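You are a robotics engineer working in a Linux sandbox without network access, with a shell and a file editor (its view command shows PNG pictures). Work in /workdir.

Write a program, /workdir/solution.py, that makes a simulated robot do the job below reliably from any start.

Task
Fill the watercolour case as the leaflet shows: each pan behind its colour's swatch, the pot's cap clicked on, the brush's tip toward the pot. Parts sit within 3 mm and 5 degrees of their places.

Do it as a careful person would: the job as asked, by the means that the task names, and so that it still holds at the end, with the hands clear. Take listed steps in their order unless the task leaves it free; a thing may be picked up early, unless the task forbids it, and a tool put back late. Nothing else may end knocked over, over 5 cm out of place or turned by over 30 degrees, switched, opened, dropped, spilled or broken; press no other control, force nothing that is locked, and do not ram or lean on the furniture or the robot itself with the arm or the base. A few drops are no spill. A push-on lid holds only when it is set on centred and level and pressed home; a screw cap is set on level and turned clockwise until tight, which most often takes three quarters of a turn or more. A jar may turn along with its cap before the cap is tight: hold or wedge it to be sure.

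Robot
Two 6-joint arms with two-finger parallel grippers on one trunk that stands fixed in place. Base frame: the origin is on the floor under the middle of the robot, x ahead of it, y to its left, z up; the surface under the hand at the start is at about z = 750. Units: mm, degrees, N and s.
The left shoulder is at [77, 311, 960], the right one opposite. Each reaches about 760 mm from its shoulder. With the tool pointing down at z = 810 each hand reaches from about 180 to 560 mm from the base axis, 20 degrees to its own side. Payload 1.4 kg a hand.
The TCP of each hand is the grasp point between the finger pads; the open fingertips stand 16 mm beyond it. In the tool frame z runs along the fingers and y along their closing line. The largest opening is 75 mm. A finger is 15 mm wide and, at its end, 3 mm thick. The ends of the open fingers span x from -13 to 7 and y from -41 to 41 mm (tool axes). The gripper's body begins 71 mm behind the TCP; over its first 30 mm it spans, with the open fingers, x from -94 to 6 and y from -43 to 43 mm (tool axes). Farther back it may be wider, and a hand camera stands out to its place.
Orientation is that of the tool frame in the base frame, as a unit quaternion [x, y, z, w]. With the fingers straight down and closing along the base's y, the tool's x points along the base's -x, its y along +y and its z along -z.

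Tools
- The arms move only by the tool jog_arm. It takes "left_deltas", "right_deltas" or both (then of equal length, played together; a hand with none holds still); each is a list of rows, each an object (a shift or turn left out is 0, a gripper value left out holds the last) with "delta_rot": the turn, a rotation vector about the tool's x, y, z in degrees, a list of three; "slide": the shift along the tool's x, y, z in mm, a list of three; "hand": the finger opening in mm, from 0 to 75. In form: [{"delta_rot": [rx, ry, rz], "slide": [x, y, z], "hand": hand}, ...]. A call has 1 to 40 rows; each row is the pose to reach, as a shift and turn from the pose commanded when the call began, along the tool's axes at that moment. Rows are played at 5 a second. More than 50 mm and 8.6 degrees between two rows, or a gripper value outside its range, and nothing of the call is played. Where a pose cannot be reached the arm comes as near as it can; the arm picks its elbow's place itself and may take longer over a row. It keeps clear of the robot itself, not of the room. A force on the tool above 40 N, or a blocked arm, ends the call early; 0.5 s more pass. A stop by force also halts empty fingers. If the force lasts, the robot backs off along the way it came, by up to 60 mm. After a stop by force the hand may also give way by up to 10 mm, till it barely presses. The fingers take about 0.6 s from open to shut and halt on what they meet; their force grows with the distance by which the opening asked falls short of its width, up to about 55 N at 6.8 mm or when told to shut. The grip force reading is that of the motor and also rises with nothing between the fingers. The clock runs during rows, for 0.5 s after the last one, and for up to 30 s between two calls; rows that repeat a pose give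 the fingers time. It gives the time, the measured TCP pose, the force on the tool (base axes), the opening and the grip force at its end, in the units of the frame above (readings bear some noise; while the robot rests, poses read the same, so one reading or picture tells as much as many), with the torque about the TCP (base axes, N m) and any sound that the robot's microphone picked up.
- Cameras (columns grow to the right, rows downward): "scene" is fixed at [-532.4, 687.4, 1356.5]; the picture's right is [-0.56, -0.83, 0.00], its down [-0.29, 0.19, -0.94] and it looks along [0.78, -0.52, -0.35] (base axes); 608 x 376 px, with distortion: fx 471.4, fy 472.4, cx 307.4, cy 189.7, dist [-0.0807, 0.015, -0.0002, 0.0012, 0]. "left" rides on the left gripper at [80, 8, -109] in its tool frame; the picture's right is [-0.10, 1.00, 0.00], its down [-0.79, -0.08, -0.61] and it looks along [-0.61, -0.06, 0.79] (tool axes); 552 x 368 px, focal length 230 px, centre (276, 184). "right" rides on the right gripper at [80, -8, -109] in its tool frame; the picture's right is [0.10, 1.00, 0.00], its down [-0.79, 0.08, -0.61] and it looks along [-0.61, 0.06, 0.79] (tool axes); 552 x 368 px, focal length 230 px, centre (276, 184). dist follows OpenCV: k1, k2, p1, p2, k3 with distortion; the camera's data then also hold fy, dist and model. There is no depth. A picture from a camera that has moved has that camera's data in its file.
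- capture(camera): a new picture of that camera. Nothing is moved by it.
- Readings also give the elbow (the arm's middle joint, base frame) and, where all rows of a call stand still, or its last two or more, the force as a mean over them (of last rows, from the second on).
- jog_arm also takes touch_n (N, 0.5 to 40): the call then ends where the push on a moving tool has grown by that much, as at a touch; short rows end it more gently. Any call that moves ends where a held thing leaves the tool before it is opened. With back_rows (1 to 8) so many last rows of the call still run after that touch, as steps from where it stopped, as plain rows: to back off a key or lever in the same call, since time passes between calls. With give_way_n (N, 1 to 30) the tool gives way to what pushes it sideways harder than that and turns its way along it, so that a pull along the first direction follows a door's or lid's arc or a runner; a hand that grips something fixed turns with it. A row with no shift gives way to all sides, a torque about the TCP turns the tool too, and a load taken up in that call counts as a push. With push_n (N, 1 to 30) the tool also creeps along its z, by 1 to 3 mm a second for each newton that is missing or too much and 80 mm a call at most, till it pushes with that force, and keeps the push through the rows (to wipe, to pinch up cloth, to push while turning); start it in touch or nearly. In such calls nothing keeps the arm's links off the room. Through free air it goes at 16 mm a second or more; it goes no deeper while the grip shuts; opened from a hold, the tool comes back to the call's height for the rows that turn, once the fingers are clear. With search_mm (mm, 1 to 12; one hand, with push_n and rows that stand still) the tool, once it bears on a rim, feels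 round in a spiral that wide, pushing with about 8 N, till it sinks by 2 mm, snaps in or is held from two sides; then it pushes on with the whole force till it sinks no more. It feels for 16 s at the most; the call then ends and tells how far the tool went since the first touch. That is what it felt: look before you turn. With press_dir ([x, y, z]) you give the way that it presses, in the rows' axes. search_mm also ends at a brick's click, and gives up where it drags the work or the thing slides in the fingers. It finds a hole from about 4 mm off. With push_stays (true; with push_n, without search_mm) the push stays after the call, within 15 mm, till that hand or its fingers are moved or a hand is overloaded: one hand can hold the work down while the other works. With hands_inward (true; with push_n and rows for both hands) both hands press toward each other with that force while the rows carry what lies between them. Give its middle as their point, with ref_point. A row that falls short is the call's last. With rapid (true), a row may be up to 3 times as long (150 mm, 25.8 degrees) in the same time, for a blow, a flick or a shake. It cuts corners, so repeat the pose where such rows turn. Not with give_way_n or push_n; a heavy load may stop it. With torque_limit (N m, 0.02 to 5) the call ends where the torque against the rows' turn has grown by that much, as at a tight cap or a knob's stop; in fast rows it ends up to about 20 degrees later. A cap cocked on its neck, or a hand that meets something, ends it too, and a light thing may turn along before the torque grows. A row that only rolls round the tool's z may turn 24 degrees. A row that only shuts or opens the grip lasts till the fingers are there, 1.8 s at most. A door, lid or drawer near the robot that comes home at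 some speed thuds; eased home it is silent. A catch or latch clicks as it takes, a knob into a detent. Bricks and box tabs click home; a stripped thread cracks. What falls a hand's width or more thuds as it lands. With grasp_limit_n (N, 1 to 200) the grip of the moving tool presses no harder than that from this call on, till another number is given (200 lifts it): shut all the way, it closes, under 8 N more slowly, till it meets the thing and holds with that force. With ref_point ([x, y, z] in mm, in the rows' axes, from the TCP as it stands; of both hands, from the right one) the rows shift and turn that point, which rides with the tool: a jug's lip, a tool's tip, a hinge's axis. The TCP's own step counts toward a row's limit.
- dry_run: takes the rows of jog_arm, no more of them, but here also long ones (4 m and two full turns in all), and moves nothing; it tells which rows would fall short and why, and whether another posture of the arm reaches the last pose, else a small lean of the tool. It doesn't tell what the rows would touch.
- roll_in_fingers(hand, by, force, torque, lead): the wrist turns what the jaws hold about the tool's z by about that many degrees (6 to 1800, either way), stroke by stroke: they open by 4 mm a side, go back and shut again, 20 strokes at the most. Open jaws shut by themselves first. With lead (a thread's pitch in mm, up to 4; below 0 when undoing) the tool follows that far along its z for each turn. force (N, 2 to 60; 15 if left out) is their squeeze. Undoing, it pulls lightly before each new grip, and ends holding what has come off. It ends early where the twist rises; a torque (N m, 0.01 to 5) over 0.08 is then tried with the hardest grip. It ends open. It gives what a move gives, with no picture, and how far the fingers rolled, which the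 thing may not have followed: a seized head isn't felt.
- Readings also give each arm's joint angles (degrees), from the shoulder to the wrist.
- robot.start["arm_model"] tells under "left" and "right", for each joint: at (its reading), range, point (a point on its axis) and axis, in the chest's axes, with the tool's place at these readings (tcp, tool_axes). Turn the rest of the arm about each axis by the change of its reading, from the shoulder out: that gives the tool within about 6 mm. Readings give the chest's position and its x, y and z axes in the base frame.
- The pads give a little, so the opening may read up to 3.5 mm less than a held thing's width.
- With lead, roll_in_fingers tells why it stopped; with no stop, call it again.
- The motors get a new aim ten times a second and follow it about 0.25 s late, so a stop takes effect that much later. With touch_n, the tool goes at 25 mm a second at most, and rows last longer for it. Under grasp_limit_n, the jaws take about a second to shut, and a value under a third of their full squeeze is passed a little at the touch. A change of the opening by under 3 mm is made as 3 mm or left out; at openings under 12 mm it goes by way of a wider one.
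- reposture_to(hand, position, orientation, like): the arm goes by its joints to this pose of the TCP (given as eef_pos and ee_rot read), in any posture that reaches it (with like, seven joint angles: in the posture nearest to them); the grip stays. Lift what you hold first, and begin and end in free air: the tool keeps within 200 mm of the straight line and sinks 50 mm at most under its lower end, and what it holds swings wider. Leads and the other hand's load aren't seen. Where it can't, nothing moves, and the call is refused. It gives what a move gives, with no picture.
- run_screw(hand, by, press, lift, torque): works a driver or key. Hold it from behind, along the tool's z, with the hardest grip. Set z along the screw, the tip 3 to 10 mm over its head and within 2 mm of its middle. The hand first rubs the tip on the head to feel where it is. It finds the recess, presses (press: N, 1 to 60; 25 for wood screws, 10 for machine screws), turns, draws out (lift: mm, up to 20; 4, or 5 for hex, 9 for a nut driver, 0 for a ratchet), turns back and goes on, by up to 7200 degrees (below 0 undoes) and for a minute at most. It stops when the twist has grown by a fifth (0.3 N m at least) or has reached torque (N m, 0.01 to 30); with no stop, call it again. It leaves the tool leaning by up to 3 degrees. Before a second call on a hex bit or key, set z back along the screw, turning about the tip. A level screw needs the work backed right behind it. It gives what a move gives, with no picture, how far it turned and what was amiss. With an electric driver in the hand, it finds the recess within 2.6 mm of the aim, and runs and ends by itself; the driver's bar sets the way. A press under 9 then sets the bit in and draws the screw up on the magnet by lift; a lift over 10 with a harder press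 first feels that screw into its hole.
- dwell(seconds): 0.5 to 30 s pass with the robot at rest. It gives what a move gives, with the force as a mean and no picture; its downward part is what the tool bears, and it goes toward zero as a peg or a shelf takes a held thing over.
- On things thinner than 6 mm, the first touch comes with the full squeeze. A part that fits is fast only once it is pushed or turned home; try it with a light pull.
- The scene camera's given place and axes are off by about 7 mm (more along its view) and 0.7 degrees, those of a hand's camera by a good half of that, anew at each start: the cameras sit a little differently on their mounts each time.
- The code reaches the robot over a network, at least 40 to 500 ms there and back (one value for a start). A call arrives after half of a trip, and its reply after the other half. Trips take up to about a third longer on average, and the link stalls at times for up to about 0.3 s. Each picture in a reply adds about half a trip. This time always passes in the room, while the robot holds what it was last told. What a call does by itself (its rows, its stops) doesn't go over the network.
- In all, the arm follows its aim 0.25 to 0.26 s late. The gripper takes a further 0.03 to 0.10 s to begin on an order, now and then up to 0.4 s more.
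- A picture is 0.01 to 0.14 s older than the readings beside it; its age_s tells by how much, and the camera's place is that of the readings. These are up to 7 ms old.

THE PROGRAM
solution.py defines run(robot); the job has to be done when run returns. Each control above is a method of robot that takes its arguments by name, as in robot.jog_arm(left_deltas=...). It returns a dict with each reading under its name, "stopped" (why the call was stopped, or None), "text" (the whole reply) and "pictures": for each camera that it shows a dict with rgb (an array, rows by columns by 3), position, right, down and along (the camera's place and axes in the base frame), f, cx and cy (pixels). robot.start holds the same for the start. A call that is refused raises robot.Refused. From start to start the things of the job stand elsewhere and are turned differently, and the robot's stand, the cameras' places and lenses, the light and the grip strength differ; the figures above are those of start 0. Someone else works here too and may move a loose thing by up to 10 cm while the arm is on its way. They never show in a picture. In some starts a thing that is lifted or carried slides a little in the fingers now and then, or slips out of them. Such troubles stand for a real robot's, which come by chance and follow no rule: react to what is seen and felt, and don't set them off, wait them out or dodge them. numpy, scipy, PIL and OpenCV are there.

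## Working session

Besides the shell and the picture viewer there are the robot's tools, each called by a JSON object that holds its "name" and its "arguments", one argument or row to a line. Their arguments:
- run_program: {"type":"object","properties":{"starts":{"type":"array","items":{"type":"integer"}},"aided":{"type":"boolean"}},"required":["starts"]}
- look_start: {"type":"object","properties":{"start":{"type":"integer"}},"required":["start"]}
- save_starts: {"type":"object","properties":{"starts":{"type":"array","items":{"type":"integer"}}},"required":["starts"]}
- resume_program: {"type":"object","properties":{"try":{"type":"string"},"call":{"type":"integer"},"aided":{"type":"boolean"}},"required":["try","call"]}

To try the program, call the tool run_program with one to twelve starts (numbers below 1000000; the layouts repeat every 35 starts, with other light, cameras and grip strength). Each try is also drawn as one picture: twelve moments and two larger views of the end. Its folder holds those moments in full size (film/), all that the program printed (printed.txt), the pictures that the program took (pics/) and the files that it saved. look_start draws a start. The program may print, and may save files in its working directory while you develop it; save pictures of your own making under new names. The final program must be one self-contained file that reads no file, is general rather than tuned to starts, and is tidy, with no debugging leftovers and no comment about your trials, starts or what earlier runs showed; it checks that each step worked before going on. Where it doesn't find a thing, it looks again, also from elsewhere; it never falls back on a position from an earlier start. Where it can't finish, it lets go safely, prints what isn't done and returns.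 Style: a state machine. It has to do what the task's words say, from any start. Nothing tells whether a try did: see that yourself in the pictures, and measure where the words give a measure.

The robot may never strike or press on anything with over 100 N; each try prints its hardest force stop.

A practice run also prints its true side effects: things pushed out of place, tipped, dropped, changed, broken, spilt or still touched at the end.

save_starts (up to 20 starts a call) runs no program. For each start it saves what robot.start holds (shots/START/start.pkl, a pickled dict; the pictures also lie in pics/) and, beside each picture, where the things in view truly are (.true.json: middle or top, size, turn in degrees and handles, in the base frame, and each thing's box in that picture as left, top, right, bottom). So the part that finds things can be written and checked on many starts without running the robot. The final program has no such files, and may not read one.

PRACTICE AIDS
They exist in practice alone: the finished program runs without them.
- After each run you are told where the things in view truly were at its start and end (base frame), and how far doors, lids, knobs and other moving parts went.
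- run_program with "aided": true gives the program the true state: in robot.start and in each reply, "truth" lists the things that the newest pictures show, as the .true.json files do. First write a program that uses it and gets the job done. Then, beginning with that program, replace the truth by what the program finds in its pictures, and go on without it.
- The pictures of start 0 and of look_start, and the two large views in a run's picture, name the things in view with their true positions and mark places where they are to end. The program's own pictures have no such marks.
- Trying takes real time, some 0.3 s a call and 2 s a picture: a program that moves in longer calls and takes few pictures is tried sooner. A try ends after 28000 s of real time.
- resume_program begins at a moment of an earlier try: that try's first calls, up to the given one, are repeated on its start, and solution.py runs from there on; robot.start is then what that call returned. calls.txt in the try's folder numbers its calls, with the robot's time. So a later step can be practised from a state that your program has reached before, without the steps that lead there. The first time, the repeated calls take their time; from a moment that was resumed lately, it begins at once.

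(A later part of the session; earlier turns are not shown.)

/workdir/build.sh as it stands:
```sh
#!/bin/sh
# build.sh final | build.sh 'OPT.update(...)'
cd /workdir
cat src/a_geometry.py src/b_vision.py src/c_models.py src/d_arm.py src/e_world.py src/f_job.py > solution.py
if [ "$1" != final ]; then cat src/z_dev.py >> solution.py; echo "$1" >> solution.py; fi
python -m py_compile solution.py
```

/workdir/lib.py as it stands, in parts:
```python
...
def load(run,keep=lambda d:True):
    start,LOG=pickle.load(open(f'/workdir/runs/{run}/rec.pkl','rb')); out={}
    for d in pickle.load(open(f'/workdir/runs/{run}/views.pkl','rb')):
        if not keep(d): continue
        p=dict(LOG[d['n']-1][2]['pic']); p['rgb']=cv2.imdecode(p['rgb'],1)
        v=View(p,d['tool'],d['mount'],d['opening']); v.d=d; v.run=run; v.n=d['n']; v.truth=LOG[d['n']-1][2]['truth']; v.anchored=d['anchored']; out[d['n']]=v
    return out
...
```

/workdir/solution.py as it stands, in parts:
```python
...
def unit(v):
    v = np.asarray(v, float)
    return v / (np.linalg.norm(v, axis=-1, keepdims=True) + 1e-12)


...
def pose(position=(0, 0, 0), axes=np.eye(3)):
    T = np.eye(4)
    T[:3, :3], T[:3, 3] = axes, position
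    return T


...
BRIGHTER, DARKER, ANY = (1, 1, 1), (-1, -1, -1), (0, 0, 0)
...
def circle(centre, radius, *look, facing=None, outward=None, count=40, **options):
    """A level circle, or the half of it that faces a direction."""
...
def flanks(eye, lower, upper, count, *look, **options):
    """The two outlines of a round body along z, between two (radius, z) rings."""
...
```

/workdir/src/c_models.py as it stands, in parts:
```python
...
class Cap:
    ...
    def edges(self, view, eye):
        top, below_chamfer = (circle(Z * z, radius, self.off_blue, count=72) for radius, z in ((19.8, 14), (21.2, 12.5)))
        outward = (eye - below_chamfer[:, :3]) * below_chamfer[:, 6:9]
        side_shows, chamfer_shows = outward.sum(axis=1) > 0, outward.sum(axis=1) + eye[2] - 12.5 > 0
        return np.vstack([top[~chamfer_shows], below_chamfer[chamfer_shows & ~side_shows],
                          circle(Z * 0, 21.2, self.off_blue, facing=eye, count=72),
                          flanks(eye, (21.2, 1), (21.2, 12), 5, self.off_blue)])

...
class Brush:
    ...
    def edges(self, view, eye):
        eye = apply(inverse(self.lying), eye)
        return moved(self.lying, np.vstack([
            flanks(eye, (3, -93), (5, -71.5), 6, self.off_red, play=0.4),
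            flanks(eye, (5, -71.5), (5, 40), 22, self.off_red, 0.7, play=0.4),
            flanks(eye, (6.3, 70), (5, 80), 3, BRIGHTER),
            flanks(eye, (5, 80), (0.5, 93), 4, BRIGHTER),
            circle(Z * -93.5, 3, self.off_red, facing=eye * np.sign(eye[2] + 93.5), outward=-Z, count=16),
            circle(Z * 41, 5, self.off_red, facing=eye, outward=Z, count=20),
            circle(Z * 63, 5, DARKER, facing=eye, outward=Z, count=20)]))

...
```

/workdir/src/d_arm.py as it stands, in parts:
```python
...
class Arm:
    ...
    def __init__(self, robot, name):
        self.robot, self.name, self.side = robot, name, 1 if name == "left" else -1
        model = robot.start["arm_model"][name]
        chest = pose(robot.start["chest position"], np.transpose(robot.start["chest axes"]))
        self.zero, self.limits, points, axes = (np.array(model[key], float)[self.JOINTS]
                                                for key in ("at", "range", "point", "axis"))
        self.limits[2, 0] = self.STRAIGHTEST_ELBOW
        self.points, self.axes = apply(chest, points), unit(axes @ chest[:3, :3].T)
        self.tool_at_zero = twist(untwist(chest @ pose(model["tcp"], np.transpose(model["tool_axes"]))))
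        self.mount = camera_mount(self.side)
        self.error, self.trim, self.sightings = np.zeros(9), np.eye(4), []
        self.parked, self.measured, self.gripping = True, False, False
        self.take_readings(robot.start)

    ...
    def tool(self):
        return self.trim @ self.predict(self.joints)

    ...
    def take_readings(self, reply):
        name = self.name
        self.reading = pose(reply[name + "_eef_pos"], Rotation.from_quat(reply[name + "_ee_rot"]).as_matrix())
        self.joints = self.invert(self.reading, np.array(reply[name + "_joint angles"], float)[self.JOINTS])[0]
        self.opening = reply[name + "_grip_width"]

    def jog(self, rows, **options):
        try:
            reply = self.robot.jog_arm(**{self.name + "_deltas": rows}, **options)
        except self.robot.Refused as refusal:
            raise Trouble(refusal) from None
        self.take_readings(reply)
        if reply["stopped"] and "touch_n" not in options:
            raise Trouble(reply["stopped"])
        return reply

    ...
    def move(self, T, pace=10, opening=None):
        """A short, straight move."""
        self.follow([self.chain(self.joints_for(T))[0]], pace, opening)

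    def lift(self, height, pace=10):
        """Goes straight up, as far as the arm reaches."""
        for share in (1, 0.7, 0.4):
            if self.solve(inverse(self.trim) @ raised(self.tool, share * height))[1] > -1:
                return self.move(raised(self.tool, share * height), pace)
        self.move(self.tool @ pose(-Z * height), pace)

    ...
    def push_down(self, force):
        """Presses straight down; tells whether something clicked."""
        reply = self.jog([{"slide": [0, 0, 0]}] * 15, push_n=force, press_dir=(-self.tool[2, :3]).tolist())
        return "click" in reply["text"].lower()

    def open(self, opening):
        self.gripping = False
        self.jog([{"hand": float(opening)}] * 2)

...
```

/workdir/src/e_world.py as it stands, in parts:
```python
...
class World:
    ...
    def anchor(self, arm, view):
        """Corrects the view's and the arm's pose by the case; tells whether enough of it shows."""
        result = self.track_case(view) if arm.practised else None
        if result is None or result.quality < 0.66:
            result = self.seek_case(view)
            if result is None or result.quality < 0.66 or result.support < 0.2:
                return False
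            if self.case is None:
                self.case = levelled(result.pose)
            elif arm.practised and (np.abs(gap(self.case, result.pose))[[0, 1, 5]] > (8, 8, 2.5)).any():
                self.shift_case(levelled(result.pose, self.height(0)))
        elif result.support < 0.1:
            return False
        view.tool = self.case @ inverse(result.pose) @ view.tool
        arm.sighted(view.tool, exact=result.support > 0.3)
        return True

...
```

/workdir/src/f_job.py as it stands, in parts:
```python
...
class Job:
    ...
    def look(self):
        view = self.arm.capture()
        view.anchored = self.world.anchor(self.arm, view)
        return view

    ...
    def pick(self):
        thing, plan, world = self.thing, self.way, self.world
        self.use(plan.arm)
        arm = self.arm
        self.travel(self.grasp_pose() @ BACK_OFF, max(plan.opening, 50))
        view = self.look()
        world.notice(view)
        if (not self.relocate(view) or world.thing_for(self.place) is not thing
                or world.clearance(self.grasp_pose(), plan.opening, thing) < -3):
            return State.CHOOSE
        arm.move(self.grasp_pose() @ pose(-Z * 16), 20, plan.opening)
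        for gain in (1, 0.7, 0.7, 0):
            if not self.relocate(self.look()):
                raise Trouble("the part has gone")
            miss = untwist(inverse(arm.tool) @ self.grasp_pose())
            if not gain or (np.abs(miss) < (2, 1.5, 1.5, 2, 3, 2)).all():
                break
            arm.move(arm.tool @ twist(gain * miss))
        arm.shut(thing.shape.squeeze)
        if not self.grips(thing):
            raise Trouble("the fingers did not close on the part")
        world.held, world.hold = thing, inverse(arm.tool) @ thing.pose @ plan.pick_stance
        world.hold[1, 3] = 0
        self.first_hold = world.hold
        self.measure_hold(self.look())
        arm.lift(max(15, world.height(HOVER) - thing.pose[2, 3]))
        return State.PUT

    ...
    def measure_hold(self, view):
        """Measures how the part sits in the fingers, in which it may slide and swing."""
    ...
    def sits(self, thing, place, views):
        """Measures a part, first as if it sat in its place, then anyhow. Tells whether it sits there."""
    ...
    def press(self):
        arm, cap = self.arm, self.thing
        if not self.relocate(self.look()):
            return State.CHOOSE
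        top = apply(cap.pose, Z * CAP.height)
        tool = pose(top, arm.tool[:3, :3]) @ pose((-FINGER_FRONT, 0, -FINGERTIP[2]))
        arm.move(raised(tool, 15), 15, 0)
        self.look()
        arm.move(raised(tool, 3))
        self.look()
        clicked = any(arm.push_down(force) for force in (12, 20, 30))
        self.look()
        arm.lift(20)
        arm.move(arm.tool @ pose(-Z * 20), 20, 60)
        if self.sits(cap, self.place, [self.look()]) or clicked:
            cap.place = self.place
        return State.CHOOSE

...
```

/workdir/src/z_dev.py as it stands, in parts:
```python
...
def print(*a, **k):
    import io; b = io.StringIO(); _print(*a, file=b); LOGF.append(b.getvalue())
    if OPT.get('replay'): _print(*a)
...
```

```bash
cd /workdir && cat src/z_dev.py lib.py replay.py pic.py; ls runs; ls tmp | head -50
```

```text
# ======================= development only =======================
import pickle, sys, time, traceback
np.set_printoptions(precision=2, suppress=True, linewidth=220)
_print = print; LOGF = []
def print(*a, **k):
    import io; b = io.StringIO(); _print(*a, file=b); LOGF.append(b.getvalue())
    if OPT.get('replay'): _print(*a)
class Rec:
    def __init__(s, r): s.r, s.start, s.log, s.n, s.clock = r, r.start, [], 0, 0; s.Refused = r.Refused
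    def jog_arm(s, **k):
        o = s.r.jog_arm(**k); s.n += 1; s.clock = o.get('clock')
        s.log.append(('jog', k, {a: b for a, b in o.items() if a != 'pictures'}))
        ex = [l for l in o['text'].split('\n') if l and not l.startswith(('stops so far', 'left_', 'right_', 'clock', 'chest', 'left joints', 'right joints'))]
        if ex or o['stopped']: print(' ! #%d t=%s' % (s.n, o['clock']), ex)
        return o
    def capture(s, **k):
        o = s.r.capture(**k); s.n += 1; p = dict(o['pictures'][k['camera']]); p['rgb'] = cv2.imencode('.png', p['rgb'])[1]
        s.log.append(('cap', k, dict(pic=p, truth=o.get('truth'))))
        return o
R_ = None; FITS = []; OPT = {}
def C_(j, T): return untwist(inverse(j.world.case) @ T) if j.world.case is not None else untwist(T)
def wrap(cls, name, after):
    f = getattr(cls, name)
    def g(self, *a, **k):
        o = f(self, *a, **k); after(self, o, *a, **k); return o
    setattr(cls, name, g)
_fit = fit
def fit(views, edges_from, guess, *a, **k):
    o = _fit(views, edges_from, guess, *a, **k); FITS.append((R_.n, edges_from, o)); return o
_step = Job.step
def step(self, state):
    t = time.process_time()
    if state.name not in ('CHOOSE', 'PLAN'): print('==', state.name, self.place and self.place.name, '#%d' % R_.n, 't', R_.clock)
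    o = _step(self, state)
    if state.name == 'SURVEY':
        for a in self.arms: print(a.name, 'err', a.error, 'n', len(a.sightings), 'mount', untwist(inverse(camera_mount(a.side)) @ a.mount))
        for p in PLACES:
            th = self.world.thing_for(p); print('  ', p.name, th and '%s n%d c%.2f' % (C_(self, th.pose)[[0, 1, 2, 5]].round(1), len(th.colours), th.shape is PAN and colour_costs(th.colours)[PLACES.index(p)]))
        print('   things', len(self.world.things))
        if OPT.get('survey'): return State.DONE
    if state.name == 'PLAN' and self.way:
        w = self.way; print('== PLAN', self.place.name, w.arm.name, 'cost %.1f' % w.cost, 'pitch %.0f' % (180 - tilt(w.grip)), w.grip[:3, 3], 'open', w.opening, 'spare', w.spare is not None, untwist(w.pick_stance)[3:], untwist(w.put_stance)[3:], 'cpu %.1f' % (time.process_time() - t))
    return o
Job.step = step
_anchor = World.anchor
def anchor(self, arm, view):
    t = view.tool; n = len(FITS); c = self.case; o = _anchor(self, arm, view); f = max((f[2] for f in FITS[n:]), key=lambda f: f.quality, default=None)
    view.n = R_.n; view.note = '#%d case %s' % (R_.n, ('%s q%.2f s%.2f' % (gap(t, view.tool).round(1), f.quality, f.support) if o else 'none' + (' q%.2f s%.2f' % (f.quality, f.support) if f else '')))
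    if c is not None and c is not self.case: print(' ! case shifted', gap(c, self.case))
    if OPT.get('state') in ('survey', 'search', 'recover', 'review', 'press'): print('  ', view.note)
    OPT['view'] = view; return o
World.anchor = anchor
_s2 = Job.step
def step2(self, state): OPT['state'] = state.name.lower(); return _s2(self, state)
Job.step = step2
wrap(Arm, 'measure_mount', lambda s, o: print('   mount q%.2f' % FITS[-1][2].quality))
_settle = World.settle
def settle(self, *a, **k):
    n = len(FITS); o = _settle(self, *a, **k); OPT['free'] = FITS[n][2]; return o
World.settle = settle
wrap(Job, 'relocate', lambda s, o, v: print('  ', v.note, 'reloc', o, C_(s, s.thing.pose)[[0, 1, 2, 5]].round(1), 'tilt %.0f q%.2f' % (tilt(s.thing.pose), FITS[-1][2].quality), 'freez %.1f' % C_(s, OPT['free'].pose)[2], 'miss', untwist(inverse(s.arm.tool) @ s.grasp_pose()).round(1)))
wrap(Job, 'measure_hold', lambda s, o, v: print('  ', v.note, 'hold', untwist(inverse(s.way.grip @ s.world.hold)).round(1), 'q%.2f' % FITS[-1][2].quality, 'w', s.arm.opening, 'at', gap(s.destination(s.way.spare) @ s.way.put_stance, v.tool @ s.world.hold).round(1)))
wrap(Job, 'sits', lambda s, o, th, p, vs: print('  ', vs[-1].note, 'sits', p.name, o, untwist(inverse(s.world.case @ p.seat) @ alike(th.shape, th.pose, s.world.case @ p.seat)).round(1), 'q%.2f' % FITS[-1][2].quality, len(vs)))
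def run(robot):
    global R_
    R_ = Rec(robot); job = None
    try:
        job = OPT['job'] = Job(R_)
        for p in PLACES:
            if OPT.get('only') and not any(k in p.name for k in OPT['only']): job.tries[p.name] = 99
        job.run()
    except Exception: print(traceback.format_exc()); _print(traceback.format_exc()[-600:])
    finally:
        print('calls', R_.n, 'pics', sum(l[0] == 'cap' for l in R_.log), 'cpu %.0f' % time.process_time(), 'troubles', job.troubles)
        if not OPT.get('replay'):
            pickle.dump((robot.start, R_.log), open('rec.pkl', 'wb')); pickle.dump(VIEWS, open('views.pkl', 'wb')); open('log.txt', 'w').write(''.join(LOGF)); _print(LOGF[-2][:150] + LOGF[-1], end='')
VIEWS = []
_look = Job.look
def look(self):
    v = _look(self); w = self.world
    VIEWS.append(dict(n=R_.n, tool=v.tool, mount=v.mount, opening=v.opening, state=OPT['state'], place=self.place and self.place.name, hold=w.hold if w.held else None, case=w.case, anchored=v.anchored,
                      thing=self.thing and self.thing.pose, things=[(type(t.shape).__name__, t.pose, t.place and t.place.name) for t in w.things], stands=[T for T, _ in w.stands]))
    return v
Job.look = look
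# exec this: current src + load(run) -> {n: View with .d}, draw(), sheet()
import os,sys,pickle,time,glob
exec(''.join(open('/workdir/src/'+f).read() for f in sorted(os.listdir('/workdir/src')) if f.endswith('.py') and f[0]!='z'))
np.set_printoptions(precision=2,suppress=True,linewidth=220)
SH=dict(Pan=PAN,Pot=POT,Cap=CAP,Brush=BRUSH)
def load(run,keep=lambda d:True):
    start,LOG=pickle.load(open(f'/workdir/runs/{run}/rec.pkl','rb')); out={}
    for d in pickle.load(open(f'/workdir/runs/{run}/views.pkl','rb')):
        if not keep(d): continue
        p=dict(LOG[d['n']-1][2]['pic']); p['rgb']=cv2.imdecode(p['rgb'],1)
        v=View(p,d['tool'],d['mount'],d['opening']); v.d=d; v.run=run; v.n=d['n']; v.truth=LOG[d['n']-1][2]['truth']; v.anchored=d['anchored']; out[d['n']]=v
    return out
def world_of(v):
    w=World(); w.case=v.d['case']
    for k,T,p in v.d['things']:
        t=Thing(SH[k],T); t.place=next((q for q in PLACES if q.name==p),None); w.things.append(t)
        if v.d['hold'] is not None and np.allclose(T,v.d['thing']): w.held,w.hold=t,v.d['hold']
    return w
def draw(v,items,crop=(190,70,370,250),sc=2.8,screens=lambda v:[],label=''):
    im=cv2.resize(np.ascontiguousarray(v.rgb[:,:,::-1]),None,fx=sc,fy=sc,interpolation=cv2.INTER_CUBIC)
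    for T,ef in items:
        E=moved(T,ef(v,apply(inverse(T),v.camera[:3,3]))); E=E[v.shows(E[:,:3],screens(v))]
        if not len(E): continue
        n,t,s=v.match(E,1.5); uv=v.project(E[:,:3]); ok=(s>0)&(np.abs(((uv-t)*n).sum(1))<0.7)
        for q,g,e in zip(uv,ok,E): cv2.circle(im,tuple(np.round(((q+0.5)*sc-0.5)*4).astype(int)),4,(0,200,0) if g else (0,0,255) if e[13] else (255,0,0),-1,cv2.LINE_AA,2)
    x0,y0=[int(a*sc) for a in crop[:2]]; im=im[y0:y0+round((crop[3]-crop[1])*sc),x0:x0+round((crop[2]-crop[0])*sc)].copy(); cv2.putText(im,'%s %d %s'%(v.run[9:],v.n,label),(5,22),0,0.6,(0,0,255),2); return im
def sheet(ims,nc=3):
    ims=list(ims)
    while len(ims)%nc: ims.append(ims[0]*0)
    cv2.imwrite('/workdir/tmp/a.png',np.vstack([np.hstack(ims[i:i+nc]) for i in range(0,len(ims),nc)]))
# replay.py run [call numbers to draw...]   env OPT='dict(...)'; uses the current src with the recorded replies
import sys,os,pickle
run_,nums=sys.argv[1],[int(a) for a in sys.argv[2:]]
if os.environ.get('OWN'):
    exec(open(f'/workdir/runs/{run_}/solution.py').read())
    if 'VIEWS' not in globals(): exec('VIEWS = []'+open('/workdir/src/z_dev.py').read().split('VIEWS = []')[1])
else: exec(''.join(open('/workdir/src/'+f).read() for f in sorted(os.listdir('/workdir/src')) if f.endswith('.py')))
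start,LOG=pickle.load(open(f'/workdir/runs/{run_}/rec.pkl','rb'))
class End(BaseException): pass
class Fake:
    Refused=ZeroDivisionError
    def __init__(s): s.start=start; s.i=0; s.last=dict(start)
    def jog_arm(s,**k):
        if s.i<len(LOG) and LOG[s.i][0]=='jog':
            s.last=LOG[s.i][2]; s.i+=1; R_.n=s.i-1; return s.last
        R_.n=s.i-1; return dict(s.last,stopped=None,text='')
    def capture(s,camera):
        while s.i<len(LOG) and LOG[s.i][0]=='jog':
            s.last=LOG[s.i][2]; s.i+=1
            for a in OPT['job'].arms: a.take_readings(s.last)
        if s.i>=len(LOG) or LOG[s.i][1]['camera']!=camera or (nums and s.i>=max(nums)): raise End
        p=dict(LOG[s.i][2]['pic']); p['rgb']=cv2.imdecode(p['rgb'],1); s.i+=1; R_.n=s.i-1
        return dict(pictures={camera:p},truth=LOG[s.i-1][2]['truth'])
def _cap(self):
    p=self.robot.capture(camera=self.name)["pictures"][self.name]; return View(p,self.tool,self.mount,self.opening)
Arm.capture=_cap
OPT.update(replay=1,keep=1); OPT.update(eval(os.environ.get('OPT','{}')))
DRAW={}
_f2=fit
def fit(views,edges_from,guess,slack,*a,**k):
    o=_f2(views,edges_from,guess,slack,*a,**k)
    if R_.n in nums:
        v=views[-1]; sc=float(os.environ.get('SC',1.5)); im=DRAW.setdefault(R_.n,cv2.resize(np.ascontiguousarray(v.rgb[:,:,::-1]),None,fx=sc,fy=sc,interpolation=cv2.INTER_CUBIC))
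        if o.quality>=float(os.environ.get('Q',0.3)) and not (tuple(slack)==UPRIGHT and not os.environ.get('ALL')):
            scr=a[3] if len(a)>3 else k.get('screens',View.hand)
            E=moved(o.pose,edges_from(v,apply(inverse(o.pose),v.camera[:3,3]))); E=E[v.shows(E[:,:3],scr(v))]
            if len(E):
                n,t,s=v.match(E,1.5); uv=v.project(E[:,:3]); ok=(s>0)&(np.abs(((uv-t)*n).sum(1))<0.7)
                for q,g,e in zip(uv,ok,E): cv2.circle(im,tuple(np.round(((q+0.5)*sc-0.5)*4).astype(int)),4,(0,200,0) if g else (0,0,255) if e[13] else (255,0,0),-1,cv2.LINE_AA,2)
        if os.environ.get('V'): print('      fit',edges_from.__qualname__,C_(OPT['job'],o.pose).round(1),'q%.2f s%.2f'%(o.quality,o.support),o.spread.round(2))
    return o
if __name__=='__main__':
    try: run(Fake())
    except End: pass
    if os.environ.get('OWN') and not nums: pickle.dump(VIEWS,open(f'/workdir/runs/{run_}/views.pkl','wb'))
    if DRAW:
        ims=[]
        for n in sorted(DRAW):
            im=DRAW[n]
            if os.environ.get('CROP'): x0,y0,x1,y1=[int(float(a)*float(os.environ.get('SC',1.5))) for a in os.environ['CROP'].split(',')]; im=im[y0:y1,x0:x1].copy()
            cv2.putText(im,str(n),(5,22),0,0.7,(0,0,255),2); ims.append(im)
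        nc=min(len(ims),int(os.environ.get('NC',2)))
        while len(ims)%nc: ims.append(ims[0]*0)
        cv2.imwrite('/workdir/tmp/a.png',np.vstack([np.hstack(ims[i:i+nc]) for i in range(0,len(ims),nc)]))
# pic.py run n1 n2 ... : raw pictures by call number; env CROP, SC, NC
import sys,os,pickle,cv2,numpy as np
start,LOG=pickle.load(open(f'/workdir/runs/{sys.argv[1]}/rec.pkl','rb')); ims=[]; sc=float(os.environ.get('SC',1))
for n in map(int,sys.argv[2:]):
    while LOG[n-1][0]!='cap': n+=1
    im=np.ascontiguousarray(cv2.imdecode(LOG[n-1][2]['pic']['rgb'],1)[:,:,::-1])
    if os.environ.get('CROP'): x0,y0,x1,y1=map(int,os.environ['CROP'].split(',')); im=im[y0:y1,x0:x1]
    im=cv2.resize(im,None,fx=sc,fy=sc,interpolation=cv2.INTER_CUBIC); cv2.putText(im,str(n),(5,22),0,0.7,(0,0,255),2); ims.append(im)
nc=min(len(ims),int(os.environ.get('NC',3)))
while len(ims)%nc: ims.append(ims[0]*0)
cv2.imwrite('/workdir/tmp/a.png',np.vstack([np.hstack(ims[i:i+nc]) for i in range(0,len(ims),nc)]))
002_start1
004_start0
005_start8
006_start0
006_start22
006_start4
007_start0
007_start4
008_start4
009_start0
009_start27
009_start4
010_start0
010_start27
010_start4
a.png
b.png
cams0.pkl
col.py
dims.py
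fing.pkl
fingdata.pkl
jogs.py
o.py
ov.py
t1.py
t2.py
t3.py
t4.py
u1.py
u2.py
u3.py
v1.py
v2.py
v3.py
v4.py
views.pkl
```

```bash
cd /workdir && grep -n -B3 -A8 "heard" runs/010_start0/log.txt | cut -c1-220 | head -60; python - <<'E'
import pickle
start,LOG=pickle.load(open('/workdir/runs/010_start0/rec.pkl','rb'))
for k,a,o in LOG:
    if k=='jog' and 'heard' in o['text']:
        print(o['text']); print({x:y for x,y in o.items() if x!='text' and x!='truth'}); print(a.keys())
E
cat tmp/u3.py; cat tmp/t4.py
```

```text
60-   #80 case [ 0. -0. -0.  0.  0.  0.] q0.96 s0.32 reloc True [  25.2 -100.9   37.3    0.1] tilt 1 q0.99 freez 36.6 miss [ -2.4   4.   36.2  63.    0.3 135.9]
61-   #82 case [-0.6  2.3  0.6  0.1 -0.2  0.4] q0.89 s0.24
62-   #84 case [ 0.  -0.  -0.1 -0.1  0.   0. ] q0.97 s0.28
63: ! #86 t=131.7 ['heard: snap']
64-   #88 case [ 1.6  1.  10.7  0.4 -1.  -0.2] q0.95 s0.28
65-   #91 case [ -0.7  -3.4 -11.3  -0.3   1.2  -0.2] q0.95 s0.29
66-   #91 case [ -0.7  -3.4 -11.3  -0.3   1.2  -0.2] q0.95 s0.29 sits pot cap True [ 0.  -0.2 -0.   0.   0.1  0. ] q1.00 1
67-== PLAN brush left cost 1.4 pitch 4 [-9.78  0.   11.55] open 24 spare False [16.  0.  0.] [48.  0.  0.] cpu 8.6
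68-== PICK brush #91 t 138.3
69-   #94 case none q0.71 s0.08 reloc True [100.4 260.1   9.1 -90.1] tilt 0 q0.89 freez 7.2 miss [ 1.3 -1.5 45.4  0.1  0.4 -0.5]
70-   #96 case none q0.77 s0.07 reloc True [ 99.6 259.1   9.1 -90.1] tilt 0 q0.89 freez 8.7 miss [-0.4 -0.7 16.7 -0.3 -0.1 -0.2]
71-   #98 case none q0.73 s0.06 reloc True [ 99.3 258.8   9.1 -90.1] tilt 0 q0.78 freez 8.7 miss [-0.8  0.2 -0.5  0.2  0.1  0.2]
clock: 131.7
left_eef_pos: [309.8, 417.1, 934.0]
left_ee_rot: [-0.003, 0.999, -0.002, 0.034]
left_force: [0.5, 0.0, -0.7]
left_mean force: [-0.04, -0.09, -0.24]
left_ft_torque: [0.02, -0.01, 0.01]
left_grip_width: 74.5
left_gripper_force: 0.1
left_joint angles: [-22.6, 7.2, 0.0, 106.9, 62.3, 88.4, -22.2]
left_elbow: [109.1, 320.0, 1222.1]
right_eef_pos: [545.9, -148.7, 833.0]
right_ee_rot: [0.133, 0.964, -0.03, 0.228]
right_force: [-2.6, 1.0, 20.5]
right_mean force: [-4.33, 0.03, 20.44]
right_ft_torque: [0.06, 0.18, -0.02]
right_grip_width: 0.0
right_gripper_force: 6.8
right_joint angles: [19.6, 46.1, 0.0, 74.6, 37.0, 104.8, 32.2]
right_elbow: [257.9, -229.9, 1143.0]
right joints allow a turn about the tool's z of: [80.0, -150.0]
chest position: [-0.4, -0.0, 960.2]
chest axes: [[1.0, 0.0, 0.0005], [0.0, 1.0, -0.0001], [-0.0005, 0.0001, 1.0]]
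heard: snap
{'stopped': None, 'clock': 131.7, 'left_eef_pos': [309.8, 417.1, 934.0], 'left_ee_rot': [-0.003, 0.999, -0.002, 0.034], 'left_force': [0.5, 0.0, -0.7], 'left_mean force': [-0.04, -0.09, -0.24], 'left_ft_torque': [0.02, -0.01, 0.01], 'left_grip_width': 74.5, 'left_gripper_force': 0.1, 'left_joint angles': [-22.6, 7.2, 0.0, 106.9, 62.3, 88.4, -22.2], 'left_elbow': [109.1, 320.0, 1222.1], 'right_eef_pos': [545.9, -148.7, 833.0], 'right_ee_rot': [0.133, 0.964, -0.03, 0.228], 'right_force': [-2.6, 1.0, 20.5], 'right_mean force': [-4.33, 0.03, 20.44], 'right_ft_torque': [0.06, 0.18, -0.02], 'right_grip_width': 0.0, 'right_gripper_force': 6.8, 'right_joint angles': [19.6, 46.1, 0.0, 74.6, 37.0, 104.8, 32.2], 'right_elbow': [257.9, -229.9, 1143.0], "right joints allow a turn about the tool's z of": [80.0, -150.0], 'chest position': [-0.4, -0.0, 960.2], 'chest axes': [[1.0, 0.0, 0.0005], [0.0, 1.0, -0.0001], [-0.0005, 0.0001, 1.0]], 'heard': 'snap'}
dict_keys(['right_deltas', 'push_n', 'press_dir'])
exec(open('/workdir/lib.py').read())
xs=np.arange(-91,93,8.)
print('      ',xs.astype(int))
for run in ('010_start0','010_start4','010_start27','009_start4'):
  if run[:3]=='009': continue
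  for n,v in load(run,lambda d:d['place']=='brush' and d['state']=='pick' and d['hold'] is None).items():
    T=v.d['thing']; f=locate([v],BRUSH,T,(10,10,.3,.1,.1,5),search=12); T=f.pose@BRUSH.lying
    eye=apply(inverse(T),v.camera[:3,3]); out=[]
    for x in xs:
        r0=np.interp(x,(-93.5,-71.5,63,72,80,93),(3,5,5,6.3,5,.5))
        E=moved(T,flanks(eye,(r0,x-2),(r0,x+2),3,ANY))
        if not v.shows(E[:,:3],v.hand()).all(): out.append(np.nan); continue
        nn,t,s=v.match(E,3); d=np.linalg.norm(E[:,:3]-v.camera[:3,3],axis=1); sc=v.profiles(E,np.arange(2.))[2]
        out.append(r0+np.mean(((t-v.project(E[:,:3]))*nn).sum(1)/sc) if (s>0).all() else np.nan)
    ends=[]
    for x,ch,o in((-93.5,ANY,-Z),(41,ANY,Z),(63,DARKER,Z)):
        E=moved(T,circle(Z*x,3 if x<0 else 5,ch,facing=eye*(np.sign(eye[2]+93.5) if x<0 else 1),outward=o,count=16)); E=E[v.shows(E[:,:3],v.hand())]
        if len(E)<3: ends.append(np.nan); continue
        nn,t,s=v.match(E,4); ends.append(np.median(((t-v.project(E[:,:3]))*nn).sum(1)/v.profiles(E,np.arange(2.))[2])*o[2])
    print(run[9:],n,' '.join('  . ' if np.isnan(a) else '%4.1f'%a for a in out),np.array(ends).round(1))
exec(open('/workdir/tmp/t3.py').read().split("if __name__")[0])
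for se,r in ((12,(4,3,2,2)),(12,(3,2,2,1.5)),(16,(4,3,2,1.5)),(12,(5,4,3,2,1.5))):
    for sig in (1,2,3):
        bad=[];n=0; rng=np.random.default_rng(0); errs=[]; t=time.time()
        for view in views[::2]:
            G=view.tool@twist(rng.normal(size=6)*sig*np.array([1,1,1,.25,.25,.25]))@inverse(view.tool)
            f=fit([view],ce,G,[3,3,3,.7,.7,.7],se,r,view.tool,scr); e=gap(view.tool,inverse(f.pose)@view.tool); n+=1; errs.append(e)
            if np.abs(e[:3]).max()>1.2: bad.append((round(f.support,2),round(f.quality,2),round(np.abs(e[:3]).max(),1)))
        print(se,r,sig,n,len(bad),[tuple(map(float,b)) for b in bad],np.median(np.abs(errs),0),'%.3f'%((time.time()-t)/n))
```

```bash
cd /workdir && python - <<'E'
import re
def sub(f,a,b):
    s=open('src/'+f).read(); assert s.count(a)==1,(f,a,s.count(a)); open('src/'+f,'w').write(s.replace(a,b))
sub('d_arm.py','''        self.parked, self.measured, self.gripping = True, False, False
''','''        self.parked, self.measured, self.gripping, self.heard_snap = True, False, False, False
''')
sub('d_arm.py','''        self.take_readings(reply)
        if reply["stopped"]''','''        self.take_readings(reply)
        self.heard_snap |= any(sound in str(reply.get("heard")) for sound in ("snap", "click"))
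        if reply["stopped"]''')
sub('d_arm.py','''        """Presses straight down; tells whether something clicked."""
        reply = self.jog([{"slide": [0, 0, 0]}] * 15, push_n=force, press_dir=(-self.tool[2, :3]).tolist())
        return "click" in reply["text"].lower()
''','''        self.jog([{"slide": [0, 0, 0]}] * 15, push_n=force, press_dir=(-self.tool[2, :3]).tolist())
''')
sub('c_models.py','''        return np.vstack([top[~chamfer_shows], below_chamfer[chamfer_shows & ~side_shows],
                          circle(Z * 0, 21.2, self.off_blue, facing=eye, count=72),
''','''        foot = circle(Z * 0, 21.2, self.off_blue, facing=eye, count=72)
        faint = circle(Z * 0, 21.2, ANY, facing=eye, count=72, weight=0.5, sure=False)
        before_pot = foot[:, 6:9] @ unit(eye * (X + Y)) > 0.6
        return np.vstack([top[~chamfer_shows], below_chamfer[chamfer_shows & ~side_shows],
                          foot[~before_pot], faint[before_pot],
''')
sub('c_models.py','''            flanks(eye, (3, -93), (5, -71.5), 6, self.off_red, play=0.4),
            flanks(eye, (5, -71.5), (5, 40), 22, self.off_red, 0.7, play=0.4),
            flanks(eye, (6.3, 70), (5, 80), 3, BRIGHTER),
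            flanks(eye, (5, 80), (0.5, 93), 4, BRIGHTER),
''','''            flanks(eye, (3.05, -93), (4.87, -68), 6, self.off_red, play=0.4),
            flanks(eye, (4.87, -68), (4.87, 39), 22, self.off_red, 0.7, play=0.4),
            flanks(eye, (6.1, 69), (5.3, 77), 2, BRIGHTER, play=0.3),
            flanks(eye, (5.3, 77), (3.7, 85), 3, BRIGHTER, play=0.3),
            flanks(eye, (3.7, 85), (0.5, 93), 2, BRIGHTER, play=0.3),
''')
sub('e_world.py','''        elif result.support < 0.1:
''','''        elif result.support < (0.04 if self.held else 0.1):
''')
sub('f_job.py','''        clicked = any(arm.push_down(force) for force in (12, 20, 30))
        self.look()
        arm.lift(20)
        arm.move(arm.tool @ pose(-Z * 20), 20, 60)
        if self.sits(cap, self.place, [self.look()]) or clicked:
            cap.place = self.place
''','''        for force in (12, 20, 30):
            if not arm.heard_snap:
                arm.push_down(force)
        arm.lift(30)
        arm.move(arm.tool @ pose(-Z * 20), 20, 60)
        if self.sits(cap, self.place, [self.look()]) and arm.heard_snap:
            cap.place = self.place
''')
sub('f_job.py','''        self.first_hold = world.hold
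        self.measure_hold(self.look())
''','''        self.first_hold, arm.heard_snap = world.hold, False
        self.measure_hold(self.look())
''')
E
./build.sh pass && wc -l solution.py
```

```text
1491 solution.py
```

{"name": "run_program", "arguments": {
  "starts": [0,27],
  "aided": true
}}

```text
start 0: the program ran to its end; ended at 824 s after 585 calls; force stops 0; side effects: none; picture: runs/011_start0/film.png
truly, at the start (base frame, mm): yellow paint pan middle [520.0, -245.0, 769.0], turned -93.0 degrees; beige paint pan middle [440.0, 212.0, 769.0], turned -89.0 degrees; orange paint pan middle [440.0, -379.0, 769.0], turned -87.0 degrees; red paint pan middle [507.0, 270.0, 769.0], turned 134.0 degrees; pink paint pan middle [422.0, 150.0, 769.0], turned 41.0 degrees; purple paint pan middle [520.0, -312.0, 769.0], turned -82.0 degrees; blue paint pan middle [520.0, 212.0, 769.0], turned -94.0 degrees; teal paint pan middle [520.0, -379.0, 769.0], turned -92.0 degrees; green paint pan middle [440.0, -245.0, 769.0], turned -88.0 degrees; brown paint pan middle [520.0, 145.0, 769.0], turned -84.0 degrees; grey paint pan middle [440.0, -312.0, 769.0], turned -98.0 degrees; black paint pan middle [440.0, 279.0, 769.0], turned -99.0 degrees; water pot middle [610.0, -265.0, 782.0], turned -90.0 degrees; mop brush middle [620.0, 207.0, 778.0], turned 54.0 degrees; pot cap middle [610.0, -350.0, 767.0], turned -90.0 degrees; blue t-shirt middle [392.0, 741.0, 760.0], its own corners (two of the hem, then the upper outer ends) [[192.0, 892.0, 752.0], [215.0, 580.0, 752.0], [505.0, 529.0, 754.0], [489.0, 914.0, 751.0]], the middle of its top edge [500.0, 741.0, 752.0], 56% lying open
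truly, at the end (base frame, mm): yellow paint pan middle [544.0, 63.0, 777.0], turned -90.0 degrees; beige paint pan middle [545.0, 31.0, 777.0], turned -90.0 degrees; orange paint pan middle [544.0, -1.0, 777.0], turned -90.0 degrees; red paint pan middle [544.0, -33.0, 777.0], turned 90.0 degrees; pink paint pan middle [544.0, -65.0, 777.0], turned 90.0 degrees; purple paint pan middle [544.0, -98.0, 777.0], turned -90.0 degrees; blue paint pan middle [474.0, 63.0, 777.0], turned -90.0 degrees; teal paint pan middle [475.0, 31.0, 777.0], turned -90.0 degrees; green paint pan middle [475.0, -1.0, 777.0], turned -90.0 degrees; brown paint pan middle [474.0, -33.0, 777.0], turned -90.0 degrees; grey paint pan middle [474.0, -65.0, 777.0], turned -90.0 degrees; black paint pan middle [474.0, -97.0, 777.0], turned -90.0 degrees; water pot middle [547.0, -151.0, 790.0], turned -65.0 degrees; mop brush middle [590.0, -57.0, 786.0], turned 0.0 degrees; pot cap middle [547.0, -151.0, 811.0], turned -49.0 degrees; blue t-shirt middle [392.0, 741.0, 760.0], its own corners (two of the hem, then the upper outer ends) [[192.0, 892.0, 752.0], [215.0, 580.0, 752.0], [505.0, 529.0, 754.0], [489.0, 914.0, 751.0]], the middle of its top edge [500.0, 741.0, 752.0], 56% lying open
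The case is filled.
calls 585 pics 249 cpu 104 troubles 5

start 27: the program ran to its end; ended at 1339 s after 777 calls; force stops 1, the hardest at 41 N; side effects: none; picture: runs/011_start27/film.png
truly, at the start (base frame, mm): yellow paint pan middle [570.0, -295.0, 769.0], turned -93.0 degrees; beige paint pan middle [490.0, 162.0, 769.0], turned -89.0 degrees; orange paint pan middle [502.0, -435.0, 769.0], turned -81.0 degrees; red paint pan middle [553.0, 233.0, 769.0], turned 135.0 degrees; pink paint pan middle [490.0, 95.0, 769.0], turned -100.0 degrees; purple paint pan middle [570.0, -362.0, 769.0], turned -82.0 degrees; blue paint pan middle [558.0, 157.0, 769.0], turned -17.0 degrees; teal paint pan middle [570.0, -429.0, 769.0], turned -92.0 degrees; green paint pan middle [490.0, -295.0, 769.0], turned -88.0 degrees; brown paint pan middle [570.0, 95.0, 769.0], turned -84.0 degrees; grey paint pan middle [490.0, -362.0, 769.0], turned -98.0 degrees; black paint pan middle [490.0, 229.0, 769.0], turned -99.0 degrees; water pot middle [660.0, -315.0, 782.0], turned -90.0 degrees; mop brush middle [670.0, 157.0, 778.0], turned 54.0 degrees; pot cap middle [660.0, -400.0, 767.0], turned -90.0 degrees; blue t-shirt middle [442.0, 691.0, 760.0], its own corners (two of the hem, then the upper outer ends) [[242.0, 842.0, 752.0], [265.0, 530.0, 752.0], [555.0, 479.0, 754.0], [539.0, 864.0, 751.0]], the middle of its top edge [550.0, 691.0, 752.0], 56% lying open
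truly, at the end (base frame, mm): yellow paint pan middle [388.0, -8.0, 759.0], turned -88.0 degrees; beige paint pan middle [383.0, 59.0, 759.0], turned -82.0 degrees; orange paint pan middle [569.0, -75.0, 777.0], turned -98.0 degrees; red paint pan middle [564.0, -106.0, 777.0], turned 82.0 degrees; pink paint pan middle [560.0, -138.0, 777.0], turned -98.0 degrees; purple paint pan middle [563.0, -170.0, 781.0], turned -96.0 degrees; blue paint pan middle [558.0, 157.0, 769.0], turned -17.0 degrees; teal paint pan middle [515.0, -33.0, 782.0], turned -88.0 degrees; green paint pan middle [499.0, -65.0, 777.0], turned -98.0 degrees; brown paint pan middle [494.0, -97.0, 777.0], turned -98.0 degrees; grey paint pan middle [490.0, -129.0, 777.0], turned -98.0 degrees; black paint pan middle [482.0, 233.0, 769.0], turned -81.0 degrees; water pot middle [384.0, -110.0, 772.0], turned 160.0 degrees; mop brush middle [670.0, 162.0, 778.0], turned 180.0 degrees; pot cap middle [408.0, -220.0, 757.0], turned 9.0 degrees; blue t-shirt middle [442.0, 691.0, 760.0], its own corners (two of the hem, then the upper outer ends) [[242.0, 842.0, 752.0], [265.0, 530.0, 752.0], [555.0, 479.0, 754.0], [539.0, 864.0, 751.0]], the middle of its top edge [550.0, 691.0, 752.0], 56% lying open
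Not done: yellow pan, beige pan, pink pan, blue pan, black pan, pot cap, brush
calls 777 pics 311 cpu 174 troubles 21
```

```bash
cd /workdir && grep -n -v "^   #" runs/011_start0/log.txt | cut -c1-200 | head -120
```

```text
1:== SURVEY None #0 t 0
2:   mount q0.87
9:   mount q0.90
16:left err [ -2.64   1.18  -0.31   2.8    1.61  -3.13  -0.75 -41.45  18.68] n 4 mount [ 0.21  0.27 -6.44 -0.07  0.21  0.45]
17:right err [  2.46   0.33  -1.21   1.67  -0.75  -0.98  22.88 -38.32  10.03] n 4 mount [ 1.15  3.17 -4.97  0.28 -0.02 -0.07]
18:   yellow pan [  -0.7 -195.6   -8.6   -3. ] n3 c0.46
19:   beige pan [-80.9 261.6  -8.5   1.2] n2 c0.53
20:   orange pan [ -80.8 -329.7   -8.6    2.8] n1 c0.76
21:   red pan [-14.3 319.5  -8.8  44.4] n3 c0.39
22:   pink pan [-98.  199.8  -8.6 130.7] n1 c0.52
23:   purple pan [  -0.8 -262.4   -8.3    8. ] n4 c0.32
24:   blue pan [ -0.2 262.4  -8.6 176.1] n4 c0.74
25:   teal pan [  -0.6 -329.7   -8.6   -2.2] n3 c0.47
26:   green pan [ -80.8 -195.5   -8.6    1.9] n3 c0.36
27:   brown pan [ -0.1 195.3  -8.9   6.1] n4 c0.54
28:   grey pan [ -81.  -262.4   -8.5  172. ] n2 c0.38
29:   black pan [-80.8 328.4  -9.  171.4] n1 c0.55
30:   water pot [  89.8 -215.3   -8.3   36.5] n4 c0.00
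31:   pot cap [  90.4 -300.9   -8.4    9.8] n3 c0.00
32:   brush [101.1 258.2   9.6 -90.4] n1 c0.00
33:   things 15
34:== PLAN yellow pan right cost 5.7 pitch 34 [-7.59  0.   25.38] open 41 spare False [0. 0. 0.] [0. 0. 0.] cpu 0.3
35:== PICK yellow pan #39 t 65.3
42:== PUT yellow pan #52 t 80.2
46:== CHECK yellow pan #61 t 92.6
48:== PLAN beige pan left cost 4.4 pitch 24 [-5.12  0.   26.49] open 41 spare False [0. 0. 0.] [0. 0. 0.] cpu 0.6
49:== PICK beige pan #62 t 92.6
54:== PUT beige pan #73 t 113.0
63:== CHECK beige pan #92 t 131.2
65:== PLAN orange pan right cost 5.0 pitch 29 [-6.38  0.   25.99] open 41 spare False [0. 0. 0.] [0. 0. 0.] cpu 0.6
66:== PICK orange pan #93 t 131.2
71:== PUT orange pan #104 t 150.4
80:== CHECK orange pan #123 t 169.9
82:== PLAN red pan left cost 5.5 pitch 29 [-6.38  0.   25.99] open 41 spare False [0. 0. 0.] [0. 0. 0.] cpu 0.3
83:== PICK red pan #124 t 169.9
88:== PUT red pan #135 t 189.2
92:== CHECK red pan #144 t 201.1
94:== PLAN pink pan left cost 6.4 pitch 34 [-7.59  0.   25.38] open 41 spare False [  0.   0. 180.] [0. 0. 0.] cpu 0.7
95:== PICK pink pan #145 t 201.1
100:== PUT pink pan #154 t 215.4
102:put: out of reach
103:== RECOVER pink pan #156 t 220.5
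105:== PUT pink pan #159 t 225.4
115:put: the part does not go in
116:== RECOVER pink pan #177 t 243.9
118:== PUT pink pan #180 t 250.2
125: ! #195 t=267.8 ["left hand out of reach, approached as far as the arm can: row 1 (row 1: the arm would meet the robot's body; short by 13.0 mm and 0.0 degrees)"]
126:== CHECK pink pan #195 t 267.8
128:== SEARCH pink pan #196 t 267.8
130:== PLAN pink pan right cost 3.5 pitch 18 [-3.55  0.   26.94] open 41 spare False [  0.   0. 180.] [0. 0. 0.] cpu 0.5
131:== PICK pink pan #198 t 273.0
133:== SEARCH pink pan #202 t 285.9
135:== PLAN pink pan right cost 3.5 pitch 18 [-3.55  0.   26.94] open 41 spare False [  0.   0. 180.] [0. 0. 0.] cpu 0.5
136:== PICK pink pan #206 t 298.2
141:== PUT pink pan #217 t 319.1
149:== CHECK pink pan #234 t 335.3
152:== PLAN purple pan right cost 3.4 pitch 18 [-3.55  0.   26.94] open 41 spare False [0. 0. 0.] [0. 0. 0.] cpu 0.6
153:== PICK purple pan #237 t 338.9
158:== PUT purple pan #246 t 352.9
164:== CHECK purple pan #259 t 366.7
166:== PLAN blue pan left cost 0.8 pitch 6 [-0.33  0.   27.35] open 41 spare False [  0.   0. 180.] [0. 0. 0.] cpu 0.7
167:== PICK blue pan #260 t 366.7
172:== PUT blue pan #270 t 387.2
178:== CHECK blue pan #283 t 400.3
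180:== PLAN teal pan right cost 3.4 pitch 18 [-3.55  0.   26.94] open 41 spare False [0. 0. 0.] [0. 0. 0.] cpu 0.6
181:== PICK teal pan #284 t 400.3
188:== PUT teal pan #299 t 421.7
194:== CHECK teal pan #313 t 439.1
196:== PLAN green pan right cost 2.6 pitch 12 [-1.95  0.   27.23] open 41 spare False [0. 0. 0.] [0. 0. 0.] cpu 0.5
197:== PICK green pan #314 t 439.1
202:== PUT green pan #323 t 453.0
210:== CHECK green pan #340 t 470.0
212:== PLAN brown pan left cost 3.5 pitch 18 [-3.55  0.   26.94] open 41 spare False [0. 0. 0.] [0. 0. 0.] cpu 0.7
213:== PICK brown pan #341 t 470.0
218:== PUT brown pan #352 t 490.9
223:== CHECK brown pan #363 t 502.9
225:== PLAN grey pan right cost 1.8 pitch 6 [-0.33  0.   27.35] open 41 spare False [  0.   0. 180.] [0. 0. 0.] cpu 0.4
226:== PICK grey pan #364 t 502.9
231:== PUT grey pan #375 t 522.2
239:== CHECK grey pan #392 t 539.0
243:== PLAN black pan left cost 5.1 pitch 29 [-6.38  0.   25.99] open 41 spare False [  0.   0. 180.] [0. 0. 0.] cpu 0.3
244:== PICK black pan #397 t 545.9
251:== PUT black pan #411 t 566.4
255:== CHECK black pan #420 t 579.6
257:== PLAN water pot right cost 3.2 pitch 24 [-5.12  0.   38.69] open 54 spare False [  0.   0. -60.] [0. 0. 0.] cpu 6.2
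258:== PICK water pot #421 t 579.6
263:== PUT water pot #432 t 607.5
271:== CHECK water pot #449 t 624.9
273:== PLAN pot cap right cost 4.1 pitch 18 [-3.55  0.   19.13] open 57 spare False [  0.   0. -15.] [  0.   0. -15.] cpu 7.2
274:== PICK pot cap #450 t 624.9
281:== PUT pot cap #463 t 645.9
291:put: the part does not show between the fingers
292:== RECOVER pot cap #483 t 663.1
294:== PUT pot cap #486 t 668.4
295:put: the case is not where it was
296:== RECOVER pot cap #488 t 673.7
298:== PUT pot cap #491 t 680.6
304: ! #502 t=694.4 ["right hand out of reach, approached as far as the arm can: row 1 (row 1: the arm can't take that pose from this posture; short by 0.0 mm and 4.0 degrees)"]
305: ! #504 t=697.5 ["right hand out of reach, approached as far as the arm can: row 1 (row 1: the arm would meet the robot's body; short by 10.0 mm and 0.0 degrees)"]
306:== CHECK pot cap #504 t 697.5
308:== PLAN pot cap right cost 2.2 pitch 12 [-1.95  0.   18.93] open 57 spare False [  0.   0. -15.] [ 0.  0. 15.] cpu 7.4
309:== PICK pot cap #505 t 697.5
310: ! #506 t=706.5 ["right hand out of reach, approached as far as the arm can: row 1 (row 1: the arm would meet the robot's body; short by 13.0 mm and 0.0 degrees)"]
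316:== PUT pot cap #516 t 717.1
324:== CHECK pot cap #533 t 735.6
325:== PRESS pot cap #534 t 735.6
330: ! #541 t=747.8 ['heard: snap']
333:== PLAN brush left cost 1.4 pitch 4 [-9.78  0.   11.55] open 24 spare False [16.  0.  0.] [40.  0.  0.] cpu 12.3
334:== PICK brush #544 t 750.9
339:== PUT brush #554 t 781.2
345:put: the case is not where it was
346:== RECOVER brush #566 t 793.6
348:== PUT brush #569 t 800.4
354:== CHECK brush #582 t 816.2
356:== REVIEW brush #583 t 816.2
357:== FINISH brush #583 t 816.2
358:The case is filled.
359:calls 585 pics 249 cpu 104 troubles 5
```

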